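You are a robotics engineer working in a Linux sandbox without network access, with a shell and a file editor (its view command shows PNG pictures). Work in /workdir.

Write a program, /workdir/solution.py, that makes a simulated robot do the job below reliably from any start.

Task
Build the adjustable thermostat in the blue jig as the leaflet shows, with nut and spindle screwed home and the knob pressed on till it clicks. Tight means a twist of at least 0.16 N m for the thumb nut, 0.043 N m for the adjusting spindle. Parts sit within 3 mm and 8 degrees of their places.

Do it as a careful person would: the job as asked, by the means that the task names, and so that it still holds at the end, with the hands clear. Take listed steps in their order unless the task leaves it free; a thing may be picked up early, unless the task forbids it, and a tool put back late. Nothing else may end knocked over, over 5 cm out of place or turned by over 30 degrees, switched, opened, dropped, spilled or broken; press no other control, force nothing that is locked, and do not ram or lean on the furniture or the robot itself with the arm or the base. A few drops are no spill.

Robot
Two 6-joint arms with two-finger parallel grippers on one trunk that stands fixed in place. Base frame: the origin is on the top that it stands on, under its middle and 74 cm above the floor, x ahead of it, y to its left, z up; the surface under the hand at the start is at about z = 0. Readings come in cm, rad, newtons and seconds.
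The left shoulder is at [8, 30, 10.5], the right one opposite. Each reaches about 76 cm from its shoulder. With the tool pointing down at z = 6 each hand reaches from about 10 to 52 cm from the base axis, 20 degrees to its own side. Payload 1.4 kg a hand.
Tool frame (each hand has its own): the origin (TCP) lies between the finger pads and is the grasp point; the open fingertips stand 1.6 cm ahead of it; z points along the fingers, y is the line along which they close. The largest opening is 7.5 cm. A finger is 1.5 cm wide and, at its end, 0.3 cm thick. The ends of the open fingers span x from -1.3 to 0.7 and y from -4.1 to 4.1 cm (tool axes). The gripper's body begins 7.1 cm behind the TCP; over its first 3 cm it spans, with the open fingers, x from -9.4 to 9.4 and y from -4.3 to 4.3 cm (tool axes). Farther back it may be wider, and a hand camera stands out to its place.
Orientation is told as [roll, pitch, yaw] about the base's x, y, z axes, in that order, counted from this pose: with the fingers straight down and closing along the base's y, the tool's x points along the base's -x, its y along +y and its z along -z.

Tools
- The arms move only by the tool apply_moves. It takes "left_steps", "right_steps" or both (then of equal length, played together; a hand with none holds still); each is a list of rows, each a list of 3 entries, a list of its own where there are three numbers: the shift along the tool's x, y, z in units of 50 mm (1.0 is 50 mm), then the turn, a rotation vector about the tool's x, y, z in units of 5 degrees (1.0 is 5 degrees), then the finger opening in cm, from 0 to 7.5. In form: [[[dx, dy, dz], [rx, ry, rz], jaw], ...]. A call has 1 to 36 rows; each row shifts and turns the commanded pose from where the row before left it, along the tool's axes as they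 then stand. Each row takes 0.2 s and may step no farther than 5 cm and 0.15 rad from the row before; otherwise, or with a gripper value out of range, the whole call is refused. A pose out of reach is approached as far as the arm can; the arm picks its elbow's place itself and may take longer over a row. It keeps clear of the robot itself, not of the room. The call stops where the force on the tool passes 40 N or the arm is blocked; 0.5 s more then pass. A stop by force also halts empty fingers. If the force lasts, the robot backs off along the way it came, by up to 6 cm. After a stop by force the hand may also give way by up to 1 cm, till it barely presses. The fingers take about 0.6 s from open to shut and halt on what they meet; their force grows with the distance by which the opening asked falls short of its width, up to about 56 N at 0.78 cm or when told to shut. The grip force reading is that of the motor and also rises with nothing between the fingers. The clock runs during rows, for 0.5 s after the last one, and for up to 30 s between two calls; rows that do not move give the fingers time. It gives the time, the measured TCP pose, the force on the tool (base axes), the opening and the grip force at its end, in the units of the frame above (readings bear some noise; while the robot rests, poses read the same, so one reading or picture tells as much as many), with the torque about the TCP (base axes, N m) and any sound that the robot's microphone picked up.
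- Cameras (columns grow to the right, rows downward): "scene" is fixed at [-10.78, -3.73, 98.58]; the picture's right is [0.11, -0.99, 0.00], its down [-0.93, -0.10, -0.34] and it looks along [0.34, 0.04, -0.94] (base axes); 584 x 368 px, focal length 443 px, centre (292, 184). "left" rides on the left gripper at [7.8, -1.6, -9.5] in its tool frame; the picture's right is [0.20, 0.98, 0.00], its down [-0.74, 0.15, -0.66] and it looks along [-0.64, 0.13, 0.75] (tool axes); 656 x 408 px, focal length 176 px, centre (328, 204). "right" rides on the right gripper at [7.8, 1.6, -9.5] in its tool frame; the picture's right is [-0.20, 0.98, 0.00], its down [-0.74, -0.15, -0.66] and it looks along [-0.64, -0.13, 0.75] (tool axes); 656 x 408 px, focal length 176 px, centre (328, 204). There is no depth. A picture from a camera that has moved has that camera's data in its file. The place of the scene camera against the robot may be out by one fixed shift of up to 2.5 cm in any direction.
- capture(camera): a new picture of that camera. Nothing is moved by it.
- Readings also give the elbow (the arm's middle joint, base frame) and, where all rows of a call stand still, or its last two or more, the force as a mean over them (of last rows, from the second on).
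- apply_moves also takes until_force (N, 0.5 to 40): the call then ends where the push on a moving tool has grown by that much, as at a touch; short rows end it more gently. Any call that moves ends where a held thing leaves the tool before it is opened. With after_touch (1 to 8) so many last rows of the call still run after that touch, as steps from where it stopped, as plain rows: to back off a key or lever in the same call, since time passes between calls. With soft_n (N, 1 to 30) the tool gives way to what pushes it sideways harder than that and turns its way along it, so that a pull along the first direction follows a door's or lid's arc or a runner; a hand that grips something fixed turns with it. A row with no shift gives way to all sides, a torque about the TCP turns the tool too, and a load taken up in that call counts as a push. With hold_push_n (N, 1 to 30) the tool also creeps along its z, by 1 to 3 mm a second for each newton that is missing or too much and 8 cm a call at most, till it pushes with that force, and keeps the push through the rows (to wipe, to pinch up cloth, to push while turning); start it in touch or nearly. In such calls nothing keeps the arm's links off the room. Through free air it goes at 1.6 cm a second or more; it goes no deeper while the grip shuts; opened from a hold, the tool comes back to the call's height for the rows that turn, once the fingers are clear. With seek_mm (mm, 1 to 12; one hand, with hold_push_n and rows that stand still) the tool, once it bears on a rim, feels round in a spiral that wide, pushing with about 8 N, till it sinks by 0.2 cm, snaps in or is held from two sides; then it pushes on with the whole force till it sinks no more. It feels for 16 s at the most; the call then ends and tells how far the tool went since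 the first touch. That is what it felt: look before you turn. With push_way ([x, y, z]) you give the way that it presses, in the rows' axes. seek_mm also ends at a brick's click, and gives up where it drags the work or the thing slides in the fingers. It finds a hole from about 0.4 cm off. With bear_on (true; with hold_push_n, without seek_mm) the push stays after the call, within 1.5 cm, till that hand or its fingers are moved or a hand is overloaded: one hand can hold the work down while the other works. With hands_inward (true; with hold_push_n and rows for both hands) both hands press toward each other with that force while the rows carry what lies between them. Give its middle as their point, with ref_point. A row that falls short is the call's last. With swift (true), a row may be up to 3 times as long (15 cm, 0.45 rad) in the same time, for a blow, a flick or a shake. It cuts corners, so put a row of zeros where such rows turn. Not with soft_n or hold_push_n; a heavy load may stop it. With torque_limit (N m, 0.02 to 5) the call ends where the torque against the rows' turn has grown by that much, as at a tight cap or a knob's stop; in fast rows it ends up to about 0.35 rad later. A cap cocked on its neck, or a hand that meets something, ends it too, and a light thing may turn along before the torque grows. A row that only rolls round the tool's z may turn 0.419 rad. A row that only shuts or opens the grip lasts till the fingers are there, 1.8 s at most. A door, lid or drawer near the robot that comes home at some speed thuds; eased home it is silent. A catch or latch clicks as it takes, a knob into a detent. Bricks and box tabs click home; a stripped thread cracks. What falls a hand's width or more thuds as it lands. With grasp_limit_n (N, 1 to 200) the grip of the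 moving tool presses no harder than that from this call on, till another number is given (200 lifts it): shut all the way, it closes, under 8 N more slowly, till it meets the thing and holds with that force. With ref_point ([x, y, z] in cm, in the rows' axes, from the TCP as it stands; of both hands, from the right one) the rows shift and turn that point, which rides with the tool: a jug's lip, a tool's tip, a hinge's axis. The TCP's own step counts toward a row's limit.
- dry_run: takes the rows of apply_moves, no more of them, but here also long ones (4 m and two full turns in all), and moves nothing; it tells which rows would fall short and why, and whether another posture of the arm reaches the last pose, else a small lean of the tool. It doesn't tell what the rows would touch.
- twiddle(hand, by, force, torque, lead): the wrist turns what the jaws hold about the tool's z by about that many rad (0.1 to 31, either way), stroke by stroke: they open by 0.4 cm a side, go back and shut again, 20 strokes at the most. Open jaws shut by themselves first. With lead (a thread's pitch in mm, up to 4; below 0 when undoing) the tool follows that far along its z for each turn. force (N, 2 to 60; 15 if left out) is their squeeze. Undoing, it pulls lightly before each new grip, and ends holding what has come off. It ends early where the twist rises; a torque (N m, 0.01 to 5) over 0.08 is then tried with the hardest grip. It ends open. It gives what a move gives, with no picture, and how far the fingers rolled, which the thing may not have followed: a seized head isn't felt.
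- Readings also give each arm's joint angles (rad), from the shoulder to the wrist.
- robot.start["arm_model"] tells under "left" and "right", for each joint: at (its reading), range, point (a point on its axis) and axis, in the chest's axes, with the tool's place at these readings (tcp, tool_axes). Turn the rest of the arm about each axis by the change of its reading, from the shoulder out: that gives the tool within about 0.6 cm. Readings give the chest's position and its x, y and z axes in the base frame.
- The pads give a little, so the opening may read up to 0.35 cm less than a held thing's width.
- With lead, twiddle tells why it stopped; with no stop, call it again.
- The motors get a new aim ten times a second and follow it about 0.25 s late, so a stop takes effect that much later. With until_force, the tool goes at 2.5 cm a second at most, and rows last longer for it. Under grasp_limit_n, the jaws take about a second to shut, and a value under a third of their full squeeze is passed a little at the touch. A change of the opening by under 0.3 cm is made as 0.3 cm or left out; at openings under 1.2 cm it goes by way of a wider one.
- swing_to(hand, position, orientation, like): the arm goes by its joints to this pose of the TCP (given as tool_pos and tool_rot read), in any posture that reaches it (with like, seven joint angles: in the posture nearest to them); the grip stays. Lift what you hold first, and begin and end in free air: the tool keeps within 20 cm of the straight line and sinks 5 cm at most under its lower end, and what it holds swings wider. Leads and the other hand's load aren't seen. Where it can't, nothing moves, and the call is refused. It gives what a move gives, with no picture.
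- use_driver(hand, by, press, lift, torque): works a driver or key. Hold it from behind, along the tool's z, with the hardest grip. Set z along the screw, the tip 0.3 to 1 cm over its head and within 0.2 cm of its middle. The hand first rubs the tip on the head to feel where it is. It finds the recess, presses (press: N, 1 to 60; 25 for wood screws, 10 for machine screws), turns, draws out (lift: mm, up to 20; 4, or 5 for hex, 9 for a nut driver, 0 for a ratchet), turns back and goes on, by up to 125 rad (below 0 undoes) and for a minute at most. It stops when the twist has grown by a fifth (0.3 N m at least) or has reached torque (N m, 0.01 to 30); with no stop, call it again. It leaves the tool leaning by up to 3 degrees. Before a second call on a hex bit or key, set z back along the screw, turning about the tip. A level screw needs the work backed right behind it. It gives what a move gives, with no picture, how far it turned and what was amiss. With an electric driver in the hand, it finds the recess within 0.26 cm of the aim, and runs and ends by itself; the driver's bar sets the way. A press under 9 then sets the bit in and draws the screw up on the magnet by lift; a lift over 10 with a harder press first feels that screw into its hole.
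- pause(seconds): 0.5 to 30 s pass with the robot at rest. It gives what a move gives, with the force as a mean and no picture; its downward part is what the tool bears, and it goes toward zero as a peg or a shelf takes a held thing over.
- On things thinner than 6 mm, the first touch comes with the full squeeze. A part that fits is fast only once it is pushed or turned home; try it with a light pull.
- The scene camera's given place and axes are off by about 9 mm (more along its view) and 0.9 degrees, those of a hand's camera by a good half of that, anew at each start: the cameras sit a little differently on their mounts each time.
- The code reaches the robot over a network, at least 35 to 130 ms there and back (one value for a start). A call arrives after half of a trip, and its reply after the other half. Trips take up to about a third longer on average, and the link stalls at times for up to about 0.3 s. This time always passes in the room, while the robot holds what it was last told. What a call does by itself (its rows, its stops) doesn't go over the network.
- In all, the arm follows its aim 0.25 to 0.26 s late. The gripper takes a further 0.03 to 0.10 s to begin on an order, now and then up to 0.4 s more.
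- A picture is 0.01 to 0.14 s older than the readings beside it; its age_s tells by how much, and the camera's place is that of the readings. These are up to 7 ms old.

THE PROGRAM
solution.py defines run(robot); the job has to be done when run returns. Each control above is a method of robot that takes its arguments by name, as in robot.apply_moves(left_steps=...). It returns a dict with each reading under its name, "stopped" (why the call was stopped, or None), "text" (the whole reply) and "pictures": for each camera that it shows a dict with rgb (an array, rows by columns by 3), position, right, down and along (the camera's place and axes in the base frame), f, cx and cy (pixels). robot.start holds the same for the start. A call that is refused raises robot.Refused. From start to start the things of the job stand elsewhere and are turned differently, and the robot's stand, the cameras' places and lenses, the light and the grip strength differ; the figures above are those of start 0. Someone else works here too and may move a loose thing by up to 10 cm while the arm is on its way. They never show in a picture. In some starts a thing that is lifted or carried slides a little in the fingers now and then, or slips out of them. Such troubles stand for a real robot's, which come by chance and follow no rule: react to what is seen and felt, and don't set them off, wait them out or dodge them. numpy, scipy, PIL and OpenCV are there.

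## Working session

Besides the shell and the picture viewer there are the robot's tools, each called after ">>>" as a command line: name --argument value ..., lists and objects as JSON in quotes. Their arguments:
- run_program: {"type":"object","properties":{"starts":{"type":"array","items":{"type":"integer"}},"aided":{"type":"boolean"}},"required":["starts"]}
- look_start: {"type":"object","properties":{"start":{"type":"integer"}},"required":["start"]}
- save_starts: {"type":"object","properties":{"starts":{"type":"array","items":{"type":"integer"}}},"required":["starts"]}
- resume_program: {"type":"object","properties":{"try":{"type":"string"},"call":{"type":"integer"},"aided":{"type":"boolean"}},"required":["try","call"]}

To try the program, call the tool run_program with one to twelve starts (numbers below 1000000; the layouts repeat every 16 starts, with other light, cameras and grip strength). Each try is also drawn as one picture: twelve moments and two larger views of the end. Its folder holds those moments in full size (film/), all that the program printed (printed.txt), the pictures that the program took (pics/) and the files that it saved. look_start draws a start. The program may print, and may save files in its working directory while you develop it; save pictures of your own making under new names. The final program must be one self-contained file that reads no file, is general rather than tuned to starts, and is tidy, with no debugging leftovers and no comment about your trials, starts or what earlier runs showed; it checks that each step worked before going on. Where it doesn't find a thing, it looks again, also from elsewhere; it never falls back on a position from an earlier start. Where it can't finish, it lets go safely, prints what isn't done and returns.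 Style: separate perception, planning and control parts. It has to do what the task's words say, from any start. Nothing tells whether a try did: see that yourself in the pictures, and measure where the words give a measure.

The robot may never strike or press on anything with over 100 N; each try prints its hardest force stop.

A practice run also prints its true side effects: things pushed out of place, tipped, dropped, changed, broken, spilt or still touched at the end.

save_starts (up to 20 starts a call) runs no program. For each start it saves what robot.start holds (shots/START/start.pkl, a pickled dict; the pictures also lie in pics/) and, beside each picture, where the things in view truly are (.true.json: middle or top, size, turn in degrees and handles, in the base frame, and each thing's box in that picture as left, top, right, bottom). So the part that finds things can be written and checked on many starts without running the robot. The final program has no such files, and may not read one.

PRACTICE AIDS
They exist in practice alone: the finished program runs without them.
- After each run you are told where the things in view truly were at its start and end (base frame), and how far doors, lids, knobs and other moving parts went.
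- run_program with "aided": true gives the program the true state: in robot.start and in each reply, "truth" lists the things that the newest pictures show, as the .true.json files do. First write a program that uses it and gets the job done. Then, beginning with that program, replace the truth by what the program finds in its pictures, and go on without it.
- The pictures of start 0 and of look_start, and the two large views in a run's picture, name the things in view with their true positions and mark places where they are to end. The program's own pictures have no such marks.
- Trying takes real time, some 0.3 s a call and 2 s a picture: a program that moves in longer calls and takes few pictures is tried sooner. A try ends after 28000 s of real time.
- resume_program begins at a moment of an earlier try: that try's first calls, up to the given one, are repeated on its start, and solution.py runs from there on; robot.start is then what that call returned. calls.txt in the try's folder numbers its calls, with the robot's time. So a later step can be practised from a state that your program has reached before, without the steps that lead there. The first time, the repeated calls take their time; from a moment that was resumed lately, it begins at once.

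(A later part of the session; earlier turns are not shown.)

```bash
cd /workdir && cat mont.py; ./py mont.py 029_start0 2 0.8 64 66 70 126; cat src/f_arm.py
```

```text
import sys,cv2,numpy as np
run,cols,scale=sys.argv[1],int(sys.argv[2]),float(sys.argv[3])
ims=[cv2.imread(f'runs/{run}/dbg/{int(n):04d}.jpg') for n in sys.argv[4:]]
ims=[cv2.resize(i,None,fx=scale,fy=scale,interpolation=cv2.INTER_AREA) for i in ims]
h,w=max(i.shape[0] for i in ims),max(i.shape[1] for i in ims)
ims=[np.pad(i,((0,h-i.shape[0]),(0,w-i.shape[1]),(0,0))) for i in ims]+[np.zeros((h,w,3),'u1')]*(-len(ims)%cols)
cv2.imwrite('v/m.png',np.vstack([np.hstack(ims[k:k+cols]) for k in range(0,len(ims),cols)]))
from e_kinematics import *
# =============================================================================
# Control: moving the soft arms
# =============================================================================

# Friction holds each joint till its command lies some way off.  A command that goes past that
# dead zone for one row and comes back makes a fine step; a longer move is led by the drag.
DEAD_ZONE = np.array([11.0, 29.5, 21.4, 15.2, 18.0, 17.7]) * 1e-3
PULSE_GAIN = np.array([0.76, 0.89, 0.79, 0.59, 0.61, 0.6])
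DRAG = np.array([8.5, 19.0, 13.0, 11.5, 13.0, 12.5]) * 1e-3
SAG = np.array([0.0, 2.5, 2.3, 0.0, 0.0, 0.0]) * 1e-3
SCATTER = np.array([2.5, 3.2, 2.8, 1.8, 1.8, 1.5]) * 1e-3
PLAY = np.array([1.5, 0.5, 0.5, 1.5, 1.8, 0.5]) * 1e-3
STIFFNESS = np.array([80.0, 80.0, 80.0, 10.0, 10.0, 10.0])      # N m for each rad
JOINT_SETS = np.array(list(itertools.product((0, 1), repeat=6)))[1:]

# What parts the true arm from the readings: joint offsets, flex per N m, the base's shift, tilt and backlash.
USUAL_FAULTS = np.r_[np.zeros(9), 0.01, 0.01, 0.01, np.zeros(6), 0.0022]
FAULT_SPREAD = np.r_[np.full(6, 0.028), 0, 0.002, 0.003, 0.006, 0.006, 0.006, np.full(3, 0.3), 0.018, 0.018, 0.005, 0.001]
BASE_YAW, SHOULDER = np.eye(6)[:2]
HAND_BALLS = np.array([(0, 0, 0, 2.6), (-1.2, 0, -2.5, 2.7), (-3, 0, -5, 3.4), (-4.4, 2, -8, 4.0), (-4.4, -2, -8, 4.0),
                       (-4.4, 0, -12.5, 4.3), (-4.4, 0, -16.6, 4.3), (8.4, 0, -10.4, 2.8), (3, 0, -13, 1.8)])
BALL_RADII = np.r_[HAND_BALLS[:, 3], 5.2, np.full(6, 4.0), np.full(5, 4.8), 7.0, 7.0]
OWN_BASE = slice(-7, None)
MAX_GAP = 7.5


class Setback(Exception):
    """A step did not work as planned."""


class Balk(Setback):
    """The robot would not go the way that it was told."""


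@functools.cache
def hand_points(gap):
    """Points on the edges of a hand with its fingers so far apart (tool frame)."""
    fingers = [np.vstack([shape.edges[::4, :3], shape.pieces[0].corners]) + [0, side * gap / 2, 0]
               for shape, side in zip(FINGERS, (1, -1))]
    return np.vstack(fingers + [SHAPES[name].edges[:, :3] for name in ("palm", "stalk")])


class Arm:
    """One arm: where its hand truly is, and how to bring it elsewhere."""

    def __init__(self, rig, side):
        start, self.belief = rig.robot.start, rig.belief
        self.rig, self.side = rig, side
        self.kinematics = Kinematics(start["arm_model"][side], start["chest position"])
        self.command = self._reading(start)
        self.q, self.jaw, self.load = self.kinematics.solve(self.command), MAX_GAP, None
        self.lag = 0.0      # where the base stands in its backlash, from -1 to 1
        self.dead_zone = np.array([DEAD_ZONE, DEAD_ZONE])
        self.faults = self.belief.reset(Numbers(USUAL_FAULTS), np.diag(FAULT_SPREAD ** 2))
        self.hand = self.belief.reset(Frame(self.hand_pose(self.q)), spread(0.1, 0.005))
        self.belief.mix(self.hand, 1.0, self.faults, self._fault_rates(self.q))
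        mount = inverse(self.command) @ camera_pose(start["pictures"][side])
        self.camera = self.belief.reset(Frame(mount, self.hand), spread(0.4, 0.007))
        self.fingers = [Frame(np.eye(4), self.hand, shape, "finger") for shape in FINGERS]
        self.body = [Frame(np.eye(4), self.hand, SHAPES[name]) for name in ("palm", "stalk")]
        self.links = [Frame(np.eye(4), None, SHAPES["link"]) for _ in range(2)]
        self.foot = Frame(pose(self.kinematics.points[0] * [1, 1, 0]), None, SHAPES["foot"])
        self.absorb(start)

    # ---- the true arm ----

    def _reading(self, reply):
        turned = Rotation.from_euler("xyz", reply[self.side + "_tool_rot"]).as_matrix()
        return pose(reply[self.side + "_tool_pos"], turned @ TOOL_DOWN)

    def _weight_torques(self, q):
        """What the weight of the links beyond each joint puts on it, in N m."""
        points, axes = self.kinematics.joints(q)
        hand = carry_all(self.kinematics.tool_pose(q), np.array([[-3.5, 0, -10.0]]))
        centres = np.concatenate([(points[..., 1:3, :] + points[..., 2:4, :]) / 2, points[..., 4:5, :], hand], -2)
        weights = np.array([0.12, 0.1, 0.05, 0.09]) * (np.arange(6)[:, None] < [2, 3, 4, 6])
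        levers = weights @ centres - weights.sum(1)[:, None] * points
        return (np.cross(UP, levers) * axes).sum(-1)

    @property
    def backlash(self):
        return np.clip(self.faults.local[18], 0.001, 0.005)

    def _bend(self, q):
        faults = self.faults.local
        return faults[:6] + faults[6:12] * self._weight_torques(q) + faults[18] * self.lag * BASE_YAW

    def _base(self):
        foot = self.kinematics.points[0]
        return pose(foot + self.faults.local[12:15], self.faults.local[15:18]) @ pose(-foot)

    def _fault_rates(self, q):
        """The hand's twist for each unit of each fault."""
        tool = self.kinematics.tool_pose(q + self._bend(q))
        joints = self.kinematics.jacobian(q + self._bend(q), tool[:3, 3])
        joints = np.kron(np.eye(2), tool[:3, :3].T) @ joints
        base = twist_rates(pose(-self.kinematics.points[0]) @ tool)
        return np.c_[joints, joints * self._weight_torques(q), base, joints[:, 0] * self.lag]

    def hand_pose(self, q):
        """Where the hand truly is at these joint readings."""
        return self._base() @ self.kinematics.tool_pose(q + self._bend(q))

    def posture(self, hand_poses):
        """Joint readings that put the hand there, and their margin."""
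        true = self.kinematics.solve(inverse(self._base()) @ hand_poses)
        q = true - self._bend(true)
        return q, np.minimum(self.kinematics.margin(true), self.kinematics.margin(q))

    def balls(self, q):
        """Centres of balls of BALL_RADII that cover the whole arm."""
        points = self.kinematics.joints(q)[0]
        shares = np.linspace(0, 1, 6)[:, None]
        links = [points[..., j:j + 1, :] * (1 - shares) + points[..., j - 1:j, :] * shares for j in (3, 2)]
        return np.concatenate([carry_all(self.hand_pose(q), HAND_BALLS[:, :3]), points[..., 4:5, :], links[0],
                               links[1][..., 1:, :], points[..., :1, :] - np.outer([0, 4], UP)], -2)

    @property
    def solids(self):
        return [*self.fingers, *self.body, *self.links, self.foot]

    def solids_at(self, hand):
        """The hand's solids and its load, were the hand at this pose."""
        riders = [*self.fingers, *self.body] + [self.load] * bool(self.load)
        return [Frame(hand @ rider.local, None, rider.shape) for rider in riders]

    def absorb(self, reply):
        """Follows a reading; the hand's own error fades as the posture changes."""
        q = self.kinematics.solve(self._reading(reply))
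        step = np.abs(q - self.q)
        keep = np.exp(-np.linalg.norm(step) / 0.25)
        residue, before = twist_between(self.hand_pose(self.q), self.hand.local), self._fault_rates(self.q)
        self.lag = np.clip(self.lag - (q - self.q)[0] / self.backlash, -1, 1)
        self.q, self.hand.local, rates = q, self.hand_pose(q), self._fault_rates(q)
        self.hand.nudge(keep * residue)
        self.belief.mix(self.hand, keep, self.faults, rates - keep * before)
        play = rates[:, :6] * np.minimum(0.7 * step, 1.3 * PLAY)
        self.belief.widen(self.hand, (1 - keep ** 2) * spread(0.1, 0.005) + play @ play.T + spread(0.004, 0.0004))
        self.gap = max(reply[self.side + "_finger_gap"], 0.0)
        for finger, side in zip(self.fingers, (1, -1)):
            finger.local = pose((0, side * self.gap / 2, 0))
        points = self.kinematics.joints(q)[0]
        for link, start, end in zip(self.links, points[1:3], points[2:4]):
            link.local = pose(start, unit(np.cross(UP, end - start)) * np.arccos(unit(end - start)[2]))

    def view(self):
        return View(self.rig.call("capture", camera=self.side)["pictures"][self.side], self.camera)

    # ---- moves ----

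    def _rows(self, postures):
        poses = [self.command, *self.kinematics.tool_pose(np.array(postures))]
        twists = [twist_between(a, b) for a, b in zip(poses, poses[1:])]
        return [[(t[:3] / 5).tolist(), (np.degrees(t[3:]) / 5).tolist(), float(self.jaw)] for t in twists]

    def _send(self, postures, **options):
        """Commands these joint angles, one row each."""
        for first in range(0, len(postures), 36):
            batch = postures[first:first + 36]
            reply = self.rig.move("apply_moves", **{self.side + "_steps": self._rows(batch)}, **options)
            self.command = self.kinematics.tool_pose(batch[-1])
            if reply["stopped"]:
                self.relax()
                raise Setback(f"the {self.side} arm was stopped: {reply['stopped']}")
            if "short" in reply["text"]:
                self.relax()
                raise Balk(f"the {self.side} arm fell short")
        return reply

    def relax(self):
        """Sets the command to where the arm is, so that it presses on nothing."""
        here = self.kinematics.tool_pose(self.q - SAG)
        self.rig.move("swing_to", hand=self.side, position=here[:3, 3].tolist(),
                      orientation=Rotation.from_matrix(here[:3, :3] @ TOOL_DOWN).as_euler("xyz").tolist(),
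                      like=np.insert(self.q, 2, 0.0).tolist())
        self.command, self.dead_zone = here, np.array([DEAD_ZONE, DEAD_ZONE])

    def objection(self, postures):
        """What the robot itself has against going through these postures, if anything."""
        text = self.rig.call("dry_run", **{self.side + "_steps": self._rows(postures)})["text"]
        return text if "short" in text else ""

    def may_take(self, posture):
        """Whether the robot lets the arm take this posture, whatever it has against the way there."""
        return " 12 (" not in self.objection(np.linspace(self.q, posture, 13)[1:])

    def glide(self, postures, pace=3.0):
        """Goes through the postures along straight lines in joint space, at most `pace` cm a row."""
        commands = []
        for start, end in zip([self.q, *postures], postures):
            line = self.kinematics.tool_pose(np.linspace(start, end, 9))
            length = np.linalg.norm(np.diff(line[:, :3, 3], axis=0), axis=1).max() * 8
            swing = np.linalg.norm(turn_of(np.swapaxes(line[:-1, :3, :3], 1, 2) @ line[1:, :3, :3]), axis=1).max() * 8
            count = int(1.25 * max(length / pace, swing / 0.1)) + 1
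            shares = np.arange(1, count + 1) / count
            shares = shares - np.sin(2 * np.pi * shares) / (8 * np.pi)
            lead = DRAG * np.clip((end - start) / 0.002, -1, 1) - SAG
            commands += [start + share * (end - start) + lead for share in (*shares, 1.0)]
        self._send([*commands, commands[-1], postures[-1] - SAG])
        if len(commands) > 12:
            self.relax()

    def led(self, postures):
        """Commands that take the arm through closely spaced postures, one row each."""
        return postures + DRAG * np.clip(np.gradient(postures, axis=0) / 0.002, -1, 1) - SAG

    def yielding(self, postures, point, force):
        """How far the joints give way in each posture under a downward push on the point."""
        return np.array([self.kinematics.jacobian(q, point)[2] * -force / 100 / STIFFNESS for q in postures])

    def trace(self, commands):
        """Follows the commands without a halt; gives the twist about the vertical at their end."""
        return self._send([*commands], swift=True)[self.side + "_wrist_torque"][2]

    def push(self, point, force, posture):
        """Bears down on a point with this force, which the joints yield about this posture."""
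        now, goal = self.kinematics.solve(self.command), posture + self.yielding([posture], point, force)[0] - SAG
        self._send([*np.linspace(now, goal, 5)[1:], goal, goal])

    def _pulse(self, step):
        start, ways = self.q, ((step > 0).astype(int), np.arange(6))
        self._send([start + np.sign(step) * self.dead_zone[ways] + step / PULSE_GAIN - SAG, start + step - SAG])
        lacking = np.clip(np.sign(step) * (start + step - self.q), -0.004, 0.004) / PULSE_GAIN
        self.dead_zone[ways] = np.clip(self.dead_zone[ways] + 0.3 * lacking, 0.6 * DEAD_ZONE, 1.45 * DEAD_ZONE)

    def _best_step(self, frame, axes, miss, tolerance):
        """The joint step, by as few joints as will do, that is likeliest to end within the tolerance."""
        rates = np.kron(np.eye(2), axes.T) @ self.kinematics.jacobian(self.q, frame.place) / tolerance[:, None]
        used, lacking = rates * JOINT_SETS[:, None, :], miss / tolerance
        normal = np.swapaxes(used, 1, 2) @ used + np.diag(1e-4 * (rates ** 2).sum(0) + 1e-6)
        steps = np.linalg.solve(normal, (lacking @ used)[..., None])[..., 0]
        left = np.abs(steps @ rates.T - lacking)
        scatter = np.sqrt(JOINT_SETS * (SCATTER ** 2 + (0.08 * steps) ** 2) @ rates.T ** 2 + 0.02)
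        chance = np.log(ndtr((1 - left) / scatter) - ndtr((-1 - left) / scatter) + 1e-30).sum(1)
        return steps[(chance - 0.25 * (left ** 2).sum(1)).argmax()]

    def settle(self, frame, goal, tolerance, tries=8):
        """Brings a frame that rides on the hand to the goal, within a tolerance in the goal's axes."""
        for _ in range(tries):
            miss = miss_of(frame, goal)
            if (np.abs(miss) < tolerance).all():
                return True
            step = self._best_step(frame, goal[:3, :3], miss, tolerance)
            step[0] += (step[0] != 0) * self.backlash * (np.sign(step[0]) + self.lag)
            if np.abs(step).max() < 0.025:
                self._pulse(step)
            else:
                self.glide([self.q + step], pace=0.6)
        return bool((np.abs(miss_of(frame, goal)) < tolerance).all())

    def open(self, gap):
        self.jaw = min(gap, MAX_GAP)
        self._send([self.q - SAG])

    def shut(self, force):
        self.jaw = 0.0
        self._send([self.q - SAG] * 3, grasp_limit_n=force)


def miss_of(frame, goal):
    """The shift and turn, in the goal's axes, that the frame lacks."""
    return -twist_between(goal, frame.world)


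class Rig:
    """The robot with both its arms, which follow every reading."""

    def __init__(self, robot, belief):
        self.robot, self.belief, self.sounds = robot, belief, []
        self.arms = [Arm(self, side) for side in ("left", "right")]

    def call(self, control, **arguments):
        try:
            reply = getattr(self.robot, control)(**arguments)
        except self.robot.Refused as refusal:
            raise Balk(f"the robot refused a move: {refusal}") from None
        if reply.get("heard"):
            self.sounds.append(str(reply["heard"]))
        return reply

    def move(self, control, **arguments):
        reply = self.call(control, **arguments)
        for arm in self.arms:
            arm.absorb(reply)
        return reply

    def other(self, arm):
        return self.arms[1 - self.arms.index(arm)]
```

View /workdir/v/m.png

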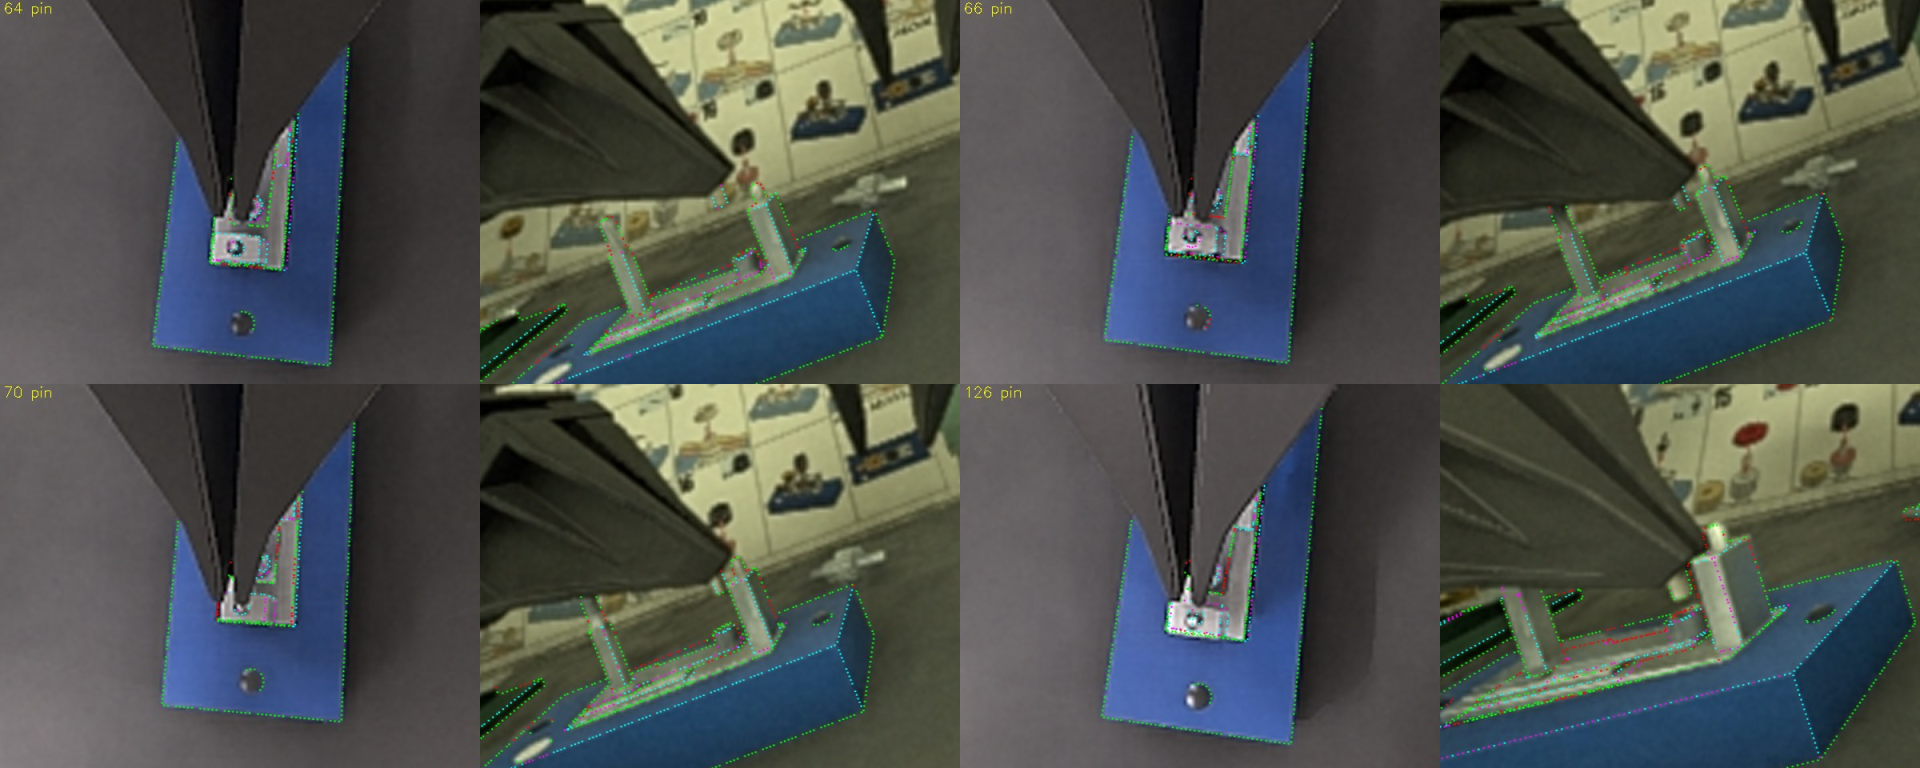

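```bash
cd /workdir && grep -v "route\|objection\|settle\|  look\|viewpoint\|IDENT\|fingers" runs/029_start9/log.txt | cut -c1-230 | head -60; echo; sed -n '/PICKED bracket/,$p' runs/029_start9/log.txt | grep -v "route\|objection" | cut -c1-200 | head -32
```

```text
[45 50s] SCENERY True 10.3s {'jig': array([22.93, 16.07]), 'board': array([26.85, -3.89]), 'rack': array([27.49, 35.99])} [(array([ 43.48, -55.12]), -89), (array([43.19, 24.02]), -88)]
[190 258s] CHECKPOINT 0 call 190
[235 266s] transfer bracket [ 2.23 10.4   0.03] 4.6s 42 4 1.88 left contact [3.42 0.   1.4 ] toolz [ 0. -0. -1.] toolx [ 0.84 -0.54  0.  ] [ 0.01  1.   -0.  ]
[257 281s] shut 1.17 21.80
[263 286s] PICKED bracket left 1.17 T[1.9, 10.0, 5.4] 147/1 z[3.3, 7.5]
[291 311s] LOWER bracket False 0.21
[302 321s] LOWER bracket False 0.29
[317 333s] LOWER bracket False 0.35
[337 347s] LOWER bracket False 0.39
[351 359s] LOWER bracket False 0.36
[367 371s] LOWER bracket False 0.38
[389 390s] LOWER bracket False 0.43
[405 404s] LOWER bracket False 0.39
[444 435s] LOWER bracket False 0.33
[448 438s] RELOCATE bracket 1 0.62 -> 0.66/578 [-0.1 -0.1 1.0|-6 38 3] HELD[-6 1 -3|0/2]
[507 479s] LOWER bracket False 0.69
[528 494s] LOWER bracket False 0.35
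[540 503s] LOWER bracket False 0.41
[572 527s] LOWER bracket False 0.36
[589 539s] LOWER bracket False 0.32
[610 554s] LOWER bracket False 0.20
[625 566s] LOWER bracket False 0.28
[629 569s] RELOCATE bracket 1 0.63 -> 0.67/526 [-1.2 -0.1 0.7|16 21 2] HELD[-6 -1 -2|1/1]
[661 593s] LOWER bracket False 0.34
[668 599s] RELOCATE bracket 1 0.61 -> 0.66/526 [-1.6 -0.1 0.7|3 24 2] HELD[-6 -1 -3|1/0]
[727 643s] LOWER bracket False 0.69
[733 647s] RECOVER the bracket does not go onto the jig T[22.5, 15.7, 4.4] -90/1 z[2.2, 6.5]
[733 647s] CHECKPOINT r733 call 733
[741 659s] RELOCATE bracket 1 0.62 -> 0.73/509 [2.6 0.1 -0.6|-20 -22 -2] HELD[-8 0 -3|2/2]
[836 698s] transfer bracket [ 2.56 10.17  0.06] 4.9s 49 5 1.60 left contact [ 3.42 -0.    1.4 ] toolz [-0.01  0.01 -1.  ] toolx [ 0.88 -0.48 -0.02] [ 0.01  1.   -0.  ]
[851 710s] shut 1.17 24.10
[857 714s] PICKED bracket left 1.14 T[2.0, 10.1, 5.3] 151/1 z[3.2, 7.4]
[910 751s] LOWER bracket False 0.20
[933 770s] LOWER bracket False 0.29
[952 784s] LOWER bracket False 0.33
[955 787s] RELOCATE bracket 1 0.61 -> 0.66/605 [-1.5 -0.1 0.6|6 30 2] HELD[-6 -0 -2|2/2]
[974 800s] LOWER bracket False 0.31
[995 815s] LOWER bracket False 0.30
[1018 832s] LOWER bracket False 0.41
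[1023 835s] RELOCATE bracket 1 0.62 -> 0.67/600 [-1.4 0.0 0.2|13 27 3] HELD[-6 -0 -2|1/2]
[1042 849s] LOWER bracket False 0.45
[1045 851s] RELOCATE bracket 1 0.60 -> 0.67/605 [-1.6 -0.0 0.6|20 31 2] HELD[-5 -1 -3|0/1]
[1058 863s] LOWER bracket False 0.41
[1081 879s] LOWER bracket False 0.37
[1084 882s] RELOCATE bracket 1 0.59 -> 0.66/602 [-2.0 -0.1 1.1|23 30 2] HELD[-6 -1 -3|1/1]
[1142 926s] LOWER bracket False 0.36
[1159 940s] LOWER bracket False 0.22
[1171 949s] LOWER bracket False 0.31
[1187 964s] LOWER bracket False 0.42
[1208 981s] LOWER bracket False 0.40
[1213 985s] RELOCATE bracket 1 0.63 -> 0.66/581 [-0.0 -0.1 0.7|-3 6 1] HELD[-6 1 -4|1/0]
[1236 1002s] LOWER bracket False 0.46
[1254 1015s] LOWER bracket False 0.38
[1269 1027s] LOWER bracket False 0.36
[1274 1032s] RELOCATE bracket 1 0.59 -> 0.67/557 [-0.0 -0.2 1.5|-23 18 1] HELD[-6 1 -5|1/2]
[1297 1050s] LOWER bracket False 0.42
[1306 1057s] RECOVER the bracket does not go onto the jig T[22.5, 15.9, 4.5] -90/2 z[2.3, 6.6]
[1306 1057s] CHECKPOINT r1306 call 1306
[1314 1068s] RELOCATE bracket 1 0.69 -> 0.73/532 [0.0 0.6 -3.1|42 -23 -1] HELD[-7 0 -1|1/2]
[1399 1099s] transfer bracket [ 2.62 10.22  0.05] 5.2s 51 5 1.74 left contact [ 3.42 -0.    1.4 ] toolz [-0.  0. -1.] toolx [ 0.88 -0.47 -0.  ] [ 0.01  1.   -0.  ]

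[263 286s] PICKED bracket left 1.17 T[1.9, 10.0, 5.4] 147/1 z[3.3, 7.5]
[267 293s] viewpoint right 0.1s [23.13 16.45  2.46] None
[267 293s] viewpoint right 0.1s [23.13 16.45  2.46] None
[268 294s]   look30 brack=0.72/585 jig=0.99/259 HELD[-6 1 0|1/0] l[-1.3 0.3 0.5|-0 -5 1] part [-0.0 -0.1 0.1|-2 -0 -1] sig [0.1 0.1 0.3|4 5 2]
[269 295s]   settle True 1 [-1.6 -0.9 -15.7|0 -3 -1] -> [0.1 -0.2 0.0|-5 2 2]
[270 296s]   look31 brack=0.66/589 jig=1.00/253 HELD[-6 0 0|0/0] l[-0.5 -0.1 0.2|-1 -0 -1] part [-0.0 -0.0 0.2|-1 -0 -0] sig [0.1 0.1 0.2|4 4 2]
[271 297s]   look32 brack=0.63/592 jig=1.00/253 HELD[-6 0 -0|0/0] l[0.0 -0.0 0.0|-0 -0 0] part [-0.1 -0.1 0.3|-1 -4 -1] sig [0.1 0.1 0.3|6 7 2]
[279 303s]   settle False 8 [-0.2 0.1 -6.7|-5 6 2] -> [0.3 0.1 1.4|9 -20 -2]
[280 304s]   look33 brack=0.65/590 jig=1.00/267 HELD[-6 0 -1|2/1] l[-0.3 0.3 0.1|-2 -1 0] part [0.0 -0.0 0.1|-2 -1 -0] sig [0.1 0.1 0.3|5 5 2]
[285 307s]   settle True 5 [0.0 -0.2 1.5|10 -18 -2] -> [-0.1 0.2 -0.7|8 -12 -1]
[286 308s]   look34 brack=0.63/592 jig=0.99/335 HELD[-6 1 -1|2/1] l[-0.2 -0.1 0.3|0 1 2] part [-0.0 -0.0 0.1|-0 -1 -0] sig [0.1 0.1 0.3|4 4 2]
[290 311s]   settle False 4 [-0.3 0.3 -5.1|9 -12 1] -> [0.2 -0.4 -1.8|13 -23 -3]
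[291 311s]   look35 brack=0.64/591 jig=1.00/305 HELD[-6 1 -1|2/1] l[-0.1 -0.3 -0.3|0 -0 2] part [0.2 0.1 0.0|-0 -3 -0] sig [0.1 0.1 0.3|6 6 2]
[291 311s] LOWER bracket False 0.21
[292 313s]   settle True 1 [-0.1 -0.3 5.8|13 -20 -0] -> [-0.6 -0.3 -0.1|2 -3 1]
[293 314s]   look36 brack=0.59/590 jig=0.99/253 HELD[-6 1 -1|1/0] l[0.1 0.3 0.2|-1 -1 -1] part [-0.0 -0.0 0.2|0 -1 0] sig [0.1 0.1 0.3|5 5 2]
[294 315s]   look37 brack=0.57/593 jig=1.00/252 HELD[-6 0 -1|1/0] l[-0.0 0.0 0.0|-0 -0 -0] part [-0.1 -0.0 0.5|1 -4 -0] sig [0.1 0.1 0.4|7 7 2]
[296 317s]   settle True 2 [-0.5 -0.5 -3.9|0 3 -0] -> [0.2 -0.2 0.5|10 -10 -3]
[297 317s]   look38 brack=0.61/593 jig=1.00/264 HELD[-6 0 -2|2/1] l[-0.4 -0.1 0.3|0 0 -0] part [0.0 0.0 -0.0|-1 -1 -0] sig [0.1 0.1 0.3|5 5 2]
[301 320s]   settle False 4 [-0.2 -0.1 -3.7|11 -10 -3] -> [-0.1 -0.3 -2.8|19 -20 -1]
[302 321s]   look39 brack=0.65/591 jig=1.00/269 HELD[-6 1 -2|2/1] l[-0.0 -0.2 -0.2|-1 -1 0] part [0.1 0.0 -0.1|-0 -3 -0] sig [0.1 0.1 0.3|6 6 2]
[302 321s] LOWER bracket False 0.29
[305 323s]   settle True 3 [-0.3 -0.2 5.0|18 -15 -1] -> [0.1 -0.2 -0.3|8 -3 -2]
[306 324s]   look40 brack=0.60/591 jig=1.00/262 HELD[-6 0 -2|1/0] l[-0.4 0.1 0.2|-0 -2 1] part [-0.0 -0.0 0.2|-0 -1 -0] sig [0.1 0.1 0.3|5 5 2]
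[307 325s]   look41 brack=0.61/592 jig=1.00/259 HELD[-6 0 -2|1/0] l[0.0 0.0 -0.0|0 -0 0] part [-0.0 -0.0 0.2|-0 -2 0] sig [0.1 0.1 0.3|7 7 2]
[311 328s]   settle True 4 [0.3 -0.3 -3.8|8 2 -1] -> [-0.0 0.0 -0.2|15 -6 -6]
[312 329s]   look42 brack=0.61/592 jig=0.97/315 HELD[-6 1 -2|2/1] l[0.1 -0.1 -0.0|0 1 0] part [0.0 0.0 -0.1|0 -1 -0] sig [0.1 0.1 0.3|5 5 2]
[316 332s]   settle False 4 [0.0 0.2 -4.7|15 -6 -6] -> [0.5 0.2 -3.5|28 -22 -5]
[317 333s]   look43 brack=0.65/589 jig=0.89/361 HELD[-6 1 -2|3/2] l[-0.1 0.1 -0.2|-1 -1 -2] part [0.1 0.1 -0.1|-1 -0 -2] sig [0.1 0.1 0.3|7 7 2]
[317 333s] LOWER bracket False 0.35
[319 334s]   settle True 2 [0.2 0.0 4.4|27 -21 -4] -> [0.5 -0.5 0.2|17 -13 -5]
[320 335s]   look44 brack=0.61/590 jig=1.00/266 HELD[-6 1 -2|2/1] l[-0.5 -0.0 0.5|1 -1 2] part [-0.0 -0.0 0.1|0 -1 -0] sig [0.1 0.1 0.3|5 5 2]
```

```bash
cd /workdir && ./py mont.py 029_start9 3 1.0 28 29 30 32 35 43; grep "look2[5-9]" runs/029_start9/log.txt | cut -c1-200
```

```text
[244 274s]   look25 brack=0.72/579 l[-0.4 -0.4 0.4|3 -0 -1] part [-0.2 0.0 0.0|1 -0 -1] sig [1.1 1.2 0.1|4 4 6]
[246 276s]   look26 brack=0.73/610 l[-0.4 -0.3 -0.1|2 1 1] part [-0.2 0.0 0.0|0 -0 1] sig [1.1 1.2 0.1|3 4 6]
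[248 276s]   look27 brack=0.71/606 l[-0.1 0.2 0.2|-0 1 -0] part [-0.0 -0.0 0.0|0 -0 -0] sig [1.1 1.2 0.1|3 3 6]
[256 280s]   look28 brack=0.70/623 l[-0.5 -0.3 0.3|1 -1 -0] part [-0.1 0.0 0.0|0 0 -0] sig [1.0 1.2 0.1|3 3 5]
[258 281s]   look29 brack=0.75/588 HELD[-6 -1 -0|0/1] l[0.0 0.0 0.0|0 0 0] part [0.0 -0.4 -0.2|5 -11 11] sig [0.1 0.1 0.3|5 6 2]
[1435 1128s]   look250 brack=0.69/574 jig=1.00/295 HELD[-6 1 0|1/1] l[-0.4 -0.4 -0.1|-1 -3 1] part [-0.0 -0.1 0.2|-1 -1 -0] sig [0.1 0.1 0.2|5 6 2]
[1443 1134s]   look251 brack=0.67/574 jig=0.99/254 HELD[-6 1 0|1/0] l[-0.1 0.4 0.2|-0 -1 -2] part [-0.0 -0.1 0.2|-1 -1 -0] sig [0.1 0.1 0.2|4 5 2]
[1444 1135s]   look252 brack=0.62/582 jig=1.00/252 HELD[-6 1 -0|1/0] l[0.0 0.0 -0.0|0 -0 -0] part [-0.1 -0.2 0.3|1 -3 1] sig [0.1 0.1 0.3|7 7 2]
[1448 1138s]   look253 brack=0.61/581 jig=0.99/259 HELD[-6 1 -1|2/1] l[-0.0 0.2 0.2|1 2 2] part [0.0 -0.0 0.2|-1 -1 -0] sig [0.1 0.1 0.3|5 5 2]
[1453 1141s]   look254 brack=0.62/575 jig=0.98/298 HELD[-6 1 -1|2/2] l[-0.0 -0.2 -0.2|-1 -1 -1] part [0.2 0.0 -0.0|-2 -5 0] sig [0.1 0.1 0.3|7 6 2]
[1455 1143s]   look255 brack=0.61/579 jig=1.00/252 HELD[-6 1 -1|1/1] l[-0.1 0.4 0.3|-0 -0 -1] part [-0.0 -0.0 0.2|-2 -1 -0] sig [0.1 0.1 0.2|5 5 2]
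[1456 1143s]   look256 brack=0.59/578 jig=1.00/252 HELD[-6 1 -1|1/1] l[0.0 0.0 0.0|-0 -0 -0] part [-0.0 -0.0 0.5|-2 -4 0] sig [0.1 0.1 0.3|7 7 2]
[1461 1147s]   look257 brack=0.61/582 jig=1.00/261 HELD[-6 1 -1|2/1] l[-0.2 -0.1 -0.2|-1 0 1] part [0.0 -0.0 0.0|-1 -1 -0] sig [0.1 0.1 0.3|5 5 2]
[1466 1150s]   look258 brack=0.63/580 jig=1.00/289 HELD[-6 1 -2|3/2] l[0.2 -0.7 -0.2|1 1 -0] part [0.1 0.1 -0.0|-0 -3 -1] sig [0.1 0.1 0.3|6 7 2]
[1469 1152s]   look259 brack=0.59/575 jig=1.00/251 HELD[-7 1 -2|0/1] l[-0.1 0.5 0.3|0 -1 -1] part [-0.0 -0.0 0.1|1 -1 -0] sig [0.1 0.1 0.2|5 5 2]
[1470 1154s]   look260 brack=0.59/578 jig=1.00/251 HELD[-7 1 -2|0/1] l[-0.0 0.0 0.0|0 -0 0] part [-0.0 -0.0 0.2|3 -5 -0] sig [0.1 0.1 0.3|8 8 2]
[1473 1156s]   look261 brack=0.63/579 jig=0.99/334 HELD[-6 0 -2|1/1] l[0.1 -0.3 -0.3|-0 1 1] part [0.0 0.0 -0.0|-0 -1 0] sig [0.1 0.1 0.3|6 6 2]
[1478 1160s]   look262 brack=0.66/581 jig=0.91/333 HELD[-6 1 -2|1/1] l[0.0 0.1 -0.0|1 0 0] part [0.2 0.0 -0.2|-2 -6 0] sig [0.1 0.1 0.3|7 6 2]
[1486 1166s]   look263 brack=0.62/576 jig=1.00/258 HELD[-7 0 -2|1/0] l[-0.2 0.2 0.3|-1 -1 -1] part [-0.1 -0.0 0.1|0 -0 -0] sig [0.1 0.1 0.2|5 5 2]
[1487 1167s]   look264 brack=0.59/578 jig=1.00/258 HELD[-6 0 -2|1/0] l[-0.0 0.0 -0.0|0 -0 -0] part [-0.1 -0.0 0.2|2 -5 -1] sig [0.1 0.1 0.3|8 8 2]
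[1491 1170s]   look265 brack=0.64/577 jig=0.89/357 HELD[-6 0 -2|2/1] l[-0.1 -0.1 0.0|0 -1 -0] part [0.1 0.0 -0.2|-1 0 -0] sig [0.1 0.1 0.3|6 6 2]
[1496 1173s]   look266 brack=0.63/577 jig=1.00/267 HELD[-6 0 -2|3/3] l[0.3 -0.5 -0.4|-0 2 2] part [0.1 -0.0 -0.1|1 0 2] sig [0.1 0.1 0.3|7 7 2]
[1499 1176s]   look267 brack=0.62/576 jig=1.00/258 HELD[-7 1 -2|1/0] l[-0.5 0.4 0.3|-0 -3 -1] part [-0.0 -0.0 0.1|0 -1 -0] sig [0.1 0.1 0.2|6 5 2]
[1500 1177s]   look268 brack=0.65/577 jig=1.00/258 HELD[-7 0 -3|1/0] l[-0.0 0.0 -0.0|0 -0 -0] part [-0.0 -0.0 0.2|-0 -2 -0] sig [0.1 0.1 0.3|8 7 2]
[1509 1184s]   look269 brack=0.64/579 jig=0.99/261 HELD[-6 1 -2|2/1] l[0.3 -0.1 0.0|1 1 -0] part [0.1 0.0 -0.2|-2 -0 0] sig [0.1 0.1 0.3|6 6 2]
[1514 1188s]   look270 brack=0.64/576 jig=0.99/267 HELD[-6 1 -2|3/3] l[-0.2 -0.1 0.1|-1 -2 0] part [0.0 -0.0 -0.2|-2 0 0] sig [0.1 0.1 0.3|7 7 2]
[1518 1191s]   look271 brack=0.62/575 jig=1.00/257 HELD[-6 1 -2|1/0] l[-0.0 0.4 -0.1|0 0 -1] part [-0.0 -0.0 0.2|-0 -1 -0] sig [0.1 0.1 0.2|6 5 2]
[1519 1192s]   look272 brack=0.61/578 jig=1.00/257 HELD[-6 0 -3|1/0] l[-0.0 -0.0 0.0|-0 0 0] part [-0.0 -0.1 0.2|1 -4 -1] sig [0.1 0.1 0.3|8 8 2]
[1522 1194s]   look273 brack=0.63/574 jig=0.94/331 HELD[-6 1 -3|2/1] l[0.1 -0.3 -0.2|0 0 1] part [0.1 0.0 -0.2|-2 -0 -0] sig [0.1 0.1 0.2|6 6 2]
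[1527 1198s]   look274 brack=0.63/572 jig=0.97/323 HELD[-7 1 -2|3/3] l[0.4 -0.4 0.0|2 1 0] part [0.1 0.0 -0.2|-3 -0 0] sig [0.1 0.1 0.3|7 7 2]
[1534 1203s]   look275 brack=0.63/573 jig=1.00/257 HELD[-6 0 -2|1/0] l[-0.6 0.7 0.3|-2 -4 -0] part [-0.0 -0.0 0.1|1 -2 0] sig [0.1 0.1 0.2|5 5 2]
[1535 1204s]   look276 brack=0.62/576 jig=1.00/257 HELD[-6 0 -2|1/1] l[-0.0 -0.0 0.0|-0 -0 -0] part [-0.0 -0.1 0.2|1 -3 0] sig [0.1 0.1 0.3|7 8 2]
[1542 1209s]   look277 brack=0.62/574 jig=1.00/253 HELD[-6 0 -3|1/0] l[-0.5 -0.3 0.1|-0 -1 1] part [0.0 0.0 -0.1|-0 -0 -0] sig [0.1 0.1 0.3|6 5 2]
[1546 1212s]   look278 brack=0.62/573 jig=1.00/253 HELD[-6 1 -2|1/0] l[0.0 0.3 -0.1|0 -0 -1] part [-0.0 -0.0 0.0|-0 0 0] sig [0.1 0.1 0.2|5 5 1]
[1547 1213s]   look279 brack=0.62/573 jig=1.00/253 HELD[-6 1 -3|1/0] l[0.0 0.0 -0.0|0 -0 0] part [-0.0 -0.0 0.1|0 0 0] sig [0.1 0.1 0.3|6 7 2]
[1550 1216s]   look280 brack=0.64/574 jig=1.00/264 HELD[-6 1 -3|2/1] l[-0.2 -0.1 0.1|-0 -1 0] part [0.1 0.0 -0.2|-1 -0 -0] sig [0.1 0.1 0.2|5 5 2]
[1555 1219s]   look281 brack=0.62/572 jig=1.00/269 HELD[-6 0 -2|4/3] l[0.5 -0.5 -0.2|1 1 2] part [0.0 0.0 -0.2|-0 -0 -0] sig [0.1 0.1 0.2|7 7 2]
[1560 1223s]   look282 brack=0.63/569 jig=1.00/257 HELD[-7 0 -3|1/0] l[-0.7 0.4 0.1|-1 -2 -1] part [-0.0 -0.0 0.1|1 -1 -0] sig [0.1 0.1 0.2|5 5 2]
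[1561 1224s]   look283 brack=0.63/573 jig=0.99/258 HELD[-7 0 -3|1/0] l[-0.0 -0.0 0.0|-0 -0 0] part [-0.0 -0.0 0.1|1 -2 -0] sig [0.1 0.1 0.3|7 8 2]
[1564 1226s]   look284 brack=0.62/572 jig=0.99/264 HELD[-6 1 -2|2/1] l[-0.1 0.0 0.0|-1 -0 -1] part [0.1 0.0 -0.2|0 -1 0] sig [0.1 0.1 0.3|6 6 2]
[1569 1229s]   look285 brack=0.63/570 jig=1.00/267 HELD[-6 1 -2|3/2] l[0.6 -0.2 -0.2|1 2 -0] part [0.1 0.0 -0.1|0 0 1] sig [0.1 0.1 0.3|7 7 2]
[1572 1232s]   look286 brack=0.61/569 jig=1.00/259 HELD[-6 1 -2|1/1] l[-0.2 0.2 0.5|-1 -2 0] part [-0.0 -0.0 0.1|1 -1 -0] sig [0.1 0.1 0.2|6 6 2]
[1573 1233s]   look287 brack=0.61/571 jig=1.00/259 HELD[-6 1 -2|1/1] l[-0.0 0.0 -0.0|0 -0 -0] part [-0.0 -0.0 0.1|1 -4 -1] sig [0.1 0.1 0.3|8 8 2]
[1582 1239s]   look288 brack=0.62/570 jig=0.95/316 HELD[-6 1 -3|1/0] l[0.1 -0.3 -0.3|1 1 -0] part [0.0 0.0 -0.1|-1 -0 -0] sig [0.1 0.1 0.3|6 6 2]
[1587 1243s]   look289 brack=0.64/569 jig=0.97/332 HELD[-6 1 -3|2/2] l[0.3 0.0 -0.0|-0 -0 -0] part [0.2 -0.1 -0.2|-2 -1 -0] sig [0.1 0.1 0.3|7 7 2]
[1589 1244s]   look290 brack=0.61/566 jig=0.99/261 HELD[-7 0 -2|1/0] l[-0.4 0.4 0.4|-0 -1 -1] part [-0.0 -0.0 0.1|1 -0 0] sig [0.1 0.1 0.2|5 5 2]
[1590 1245s]   look291 brack=0.60/571 jig=1.00/263 HELD[-7 0 -3|1/0] l[0.0 0.0 0.0|-0 -0 -0] part [-0.1 -0.0 0.2|0 -1 0] sig [0.1 0.1 0.3|7 8 2]
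[1595 1248s]   look292 brack=0.64/569 jig=0.85/372 HELD[-6 0 -3|2/2] l[-0.1 -0.4 -0.2|1 -1 2] part [0.1 0.0 -0.2|-1 -1 -0] sig [0.1 0.1 0.3|6 6 2]
[1600 1252s]   look293 brack=0.64/567 jig=0.96/304 HELD[-6 1 -2|3/3] l[0.2 0.2 -0.2|-1 -0 -0] part [0.2 0.0 -0.1|-2 -0 1] sig [0.1 0.1 0.3|7 7 2]
[1604 1255s]   look294 brack=0.62/566 jig=1.00/259 HELD[-7 1 -2|1/0] l[-0.4 -0.0 0.2|0 -2 -0] part [-0.0 -0.0 0.0|1 -1 -0] sig [0.1 0.1 0.2|6 6 2]
[1605 1256s]   look295 brack=0.62/566 jig=1.00/259 HELD[-7 1 -2|1/0] l[-0.0 0.0 0.0|-0 -0 -0] part [-0.0 0.0 0.0|2 -3 -0] sig [0.1 0.1 0.3|8 8 2]
[1612 1261s]   look296 brack=0.65/570 jig=1.00/265 HELD[-6 0 -2|1/1] l[-0.1 -0.1 0.0|1 1 0] part [0.1 0.0 -0.2|-1 -2 0] sig [0.1 0.1 0.3|6 6 2]
[1617 1265s]   look297 brack=0.65/567 jig=0.99/267 HELD[-6 1 -2|2/2] l[-0.4 -0.3 -0.1|-0 -1 2] part [0.1 -0.0 -0.2|-1 -3 1] sig [0.1 0.1 0.3|7 7 2]
[1619 1266s]   look298 brack=0.62/567 jig=1.00/266 HELD[-6 0 -2|1/1] l[-0.0 0.3 0.4|-1 -1 -0] part [-0.0 -0.0 0.1|0 -1 -0] sig [0.1 0.1 0.2|6 5 2]
[1620 1267s]   look299 brack=0.63/567 jig=1.00/267 HELD[-6 0 -2|1/1] l[0.0 0.0 0.0|-0 -0 0] part [-0.0 -0.0 0.1|1 -2 -0] sig [0.1 0.1 0.3|7 7 2]
```

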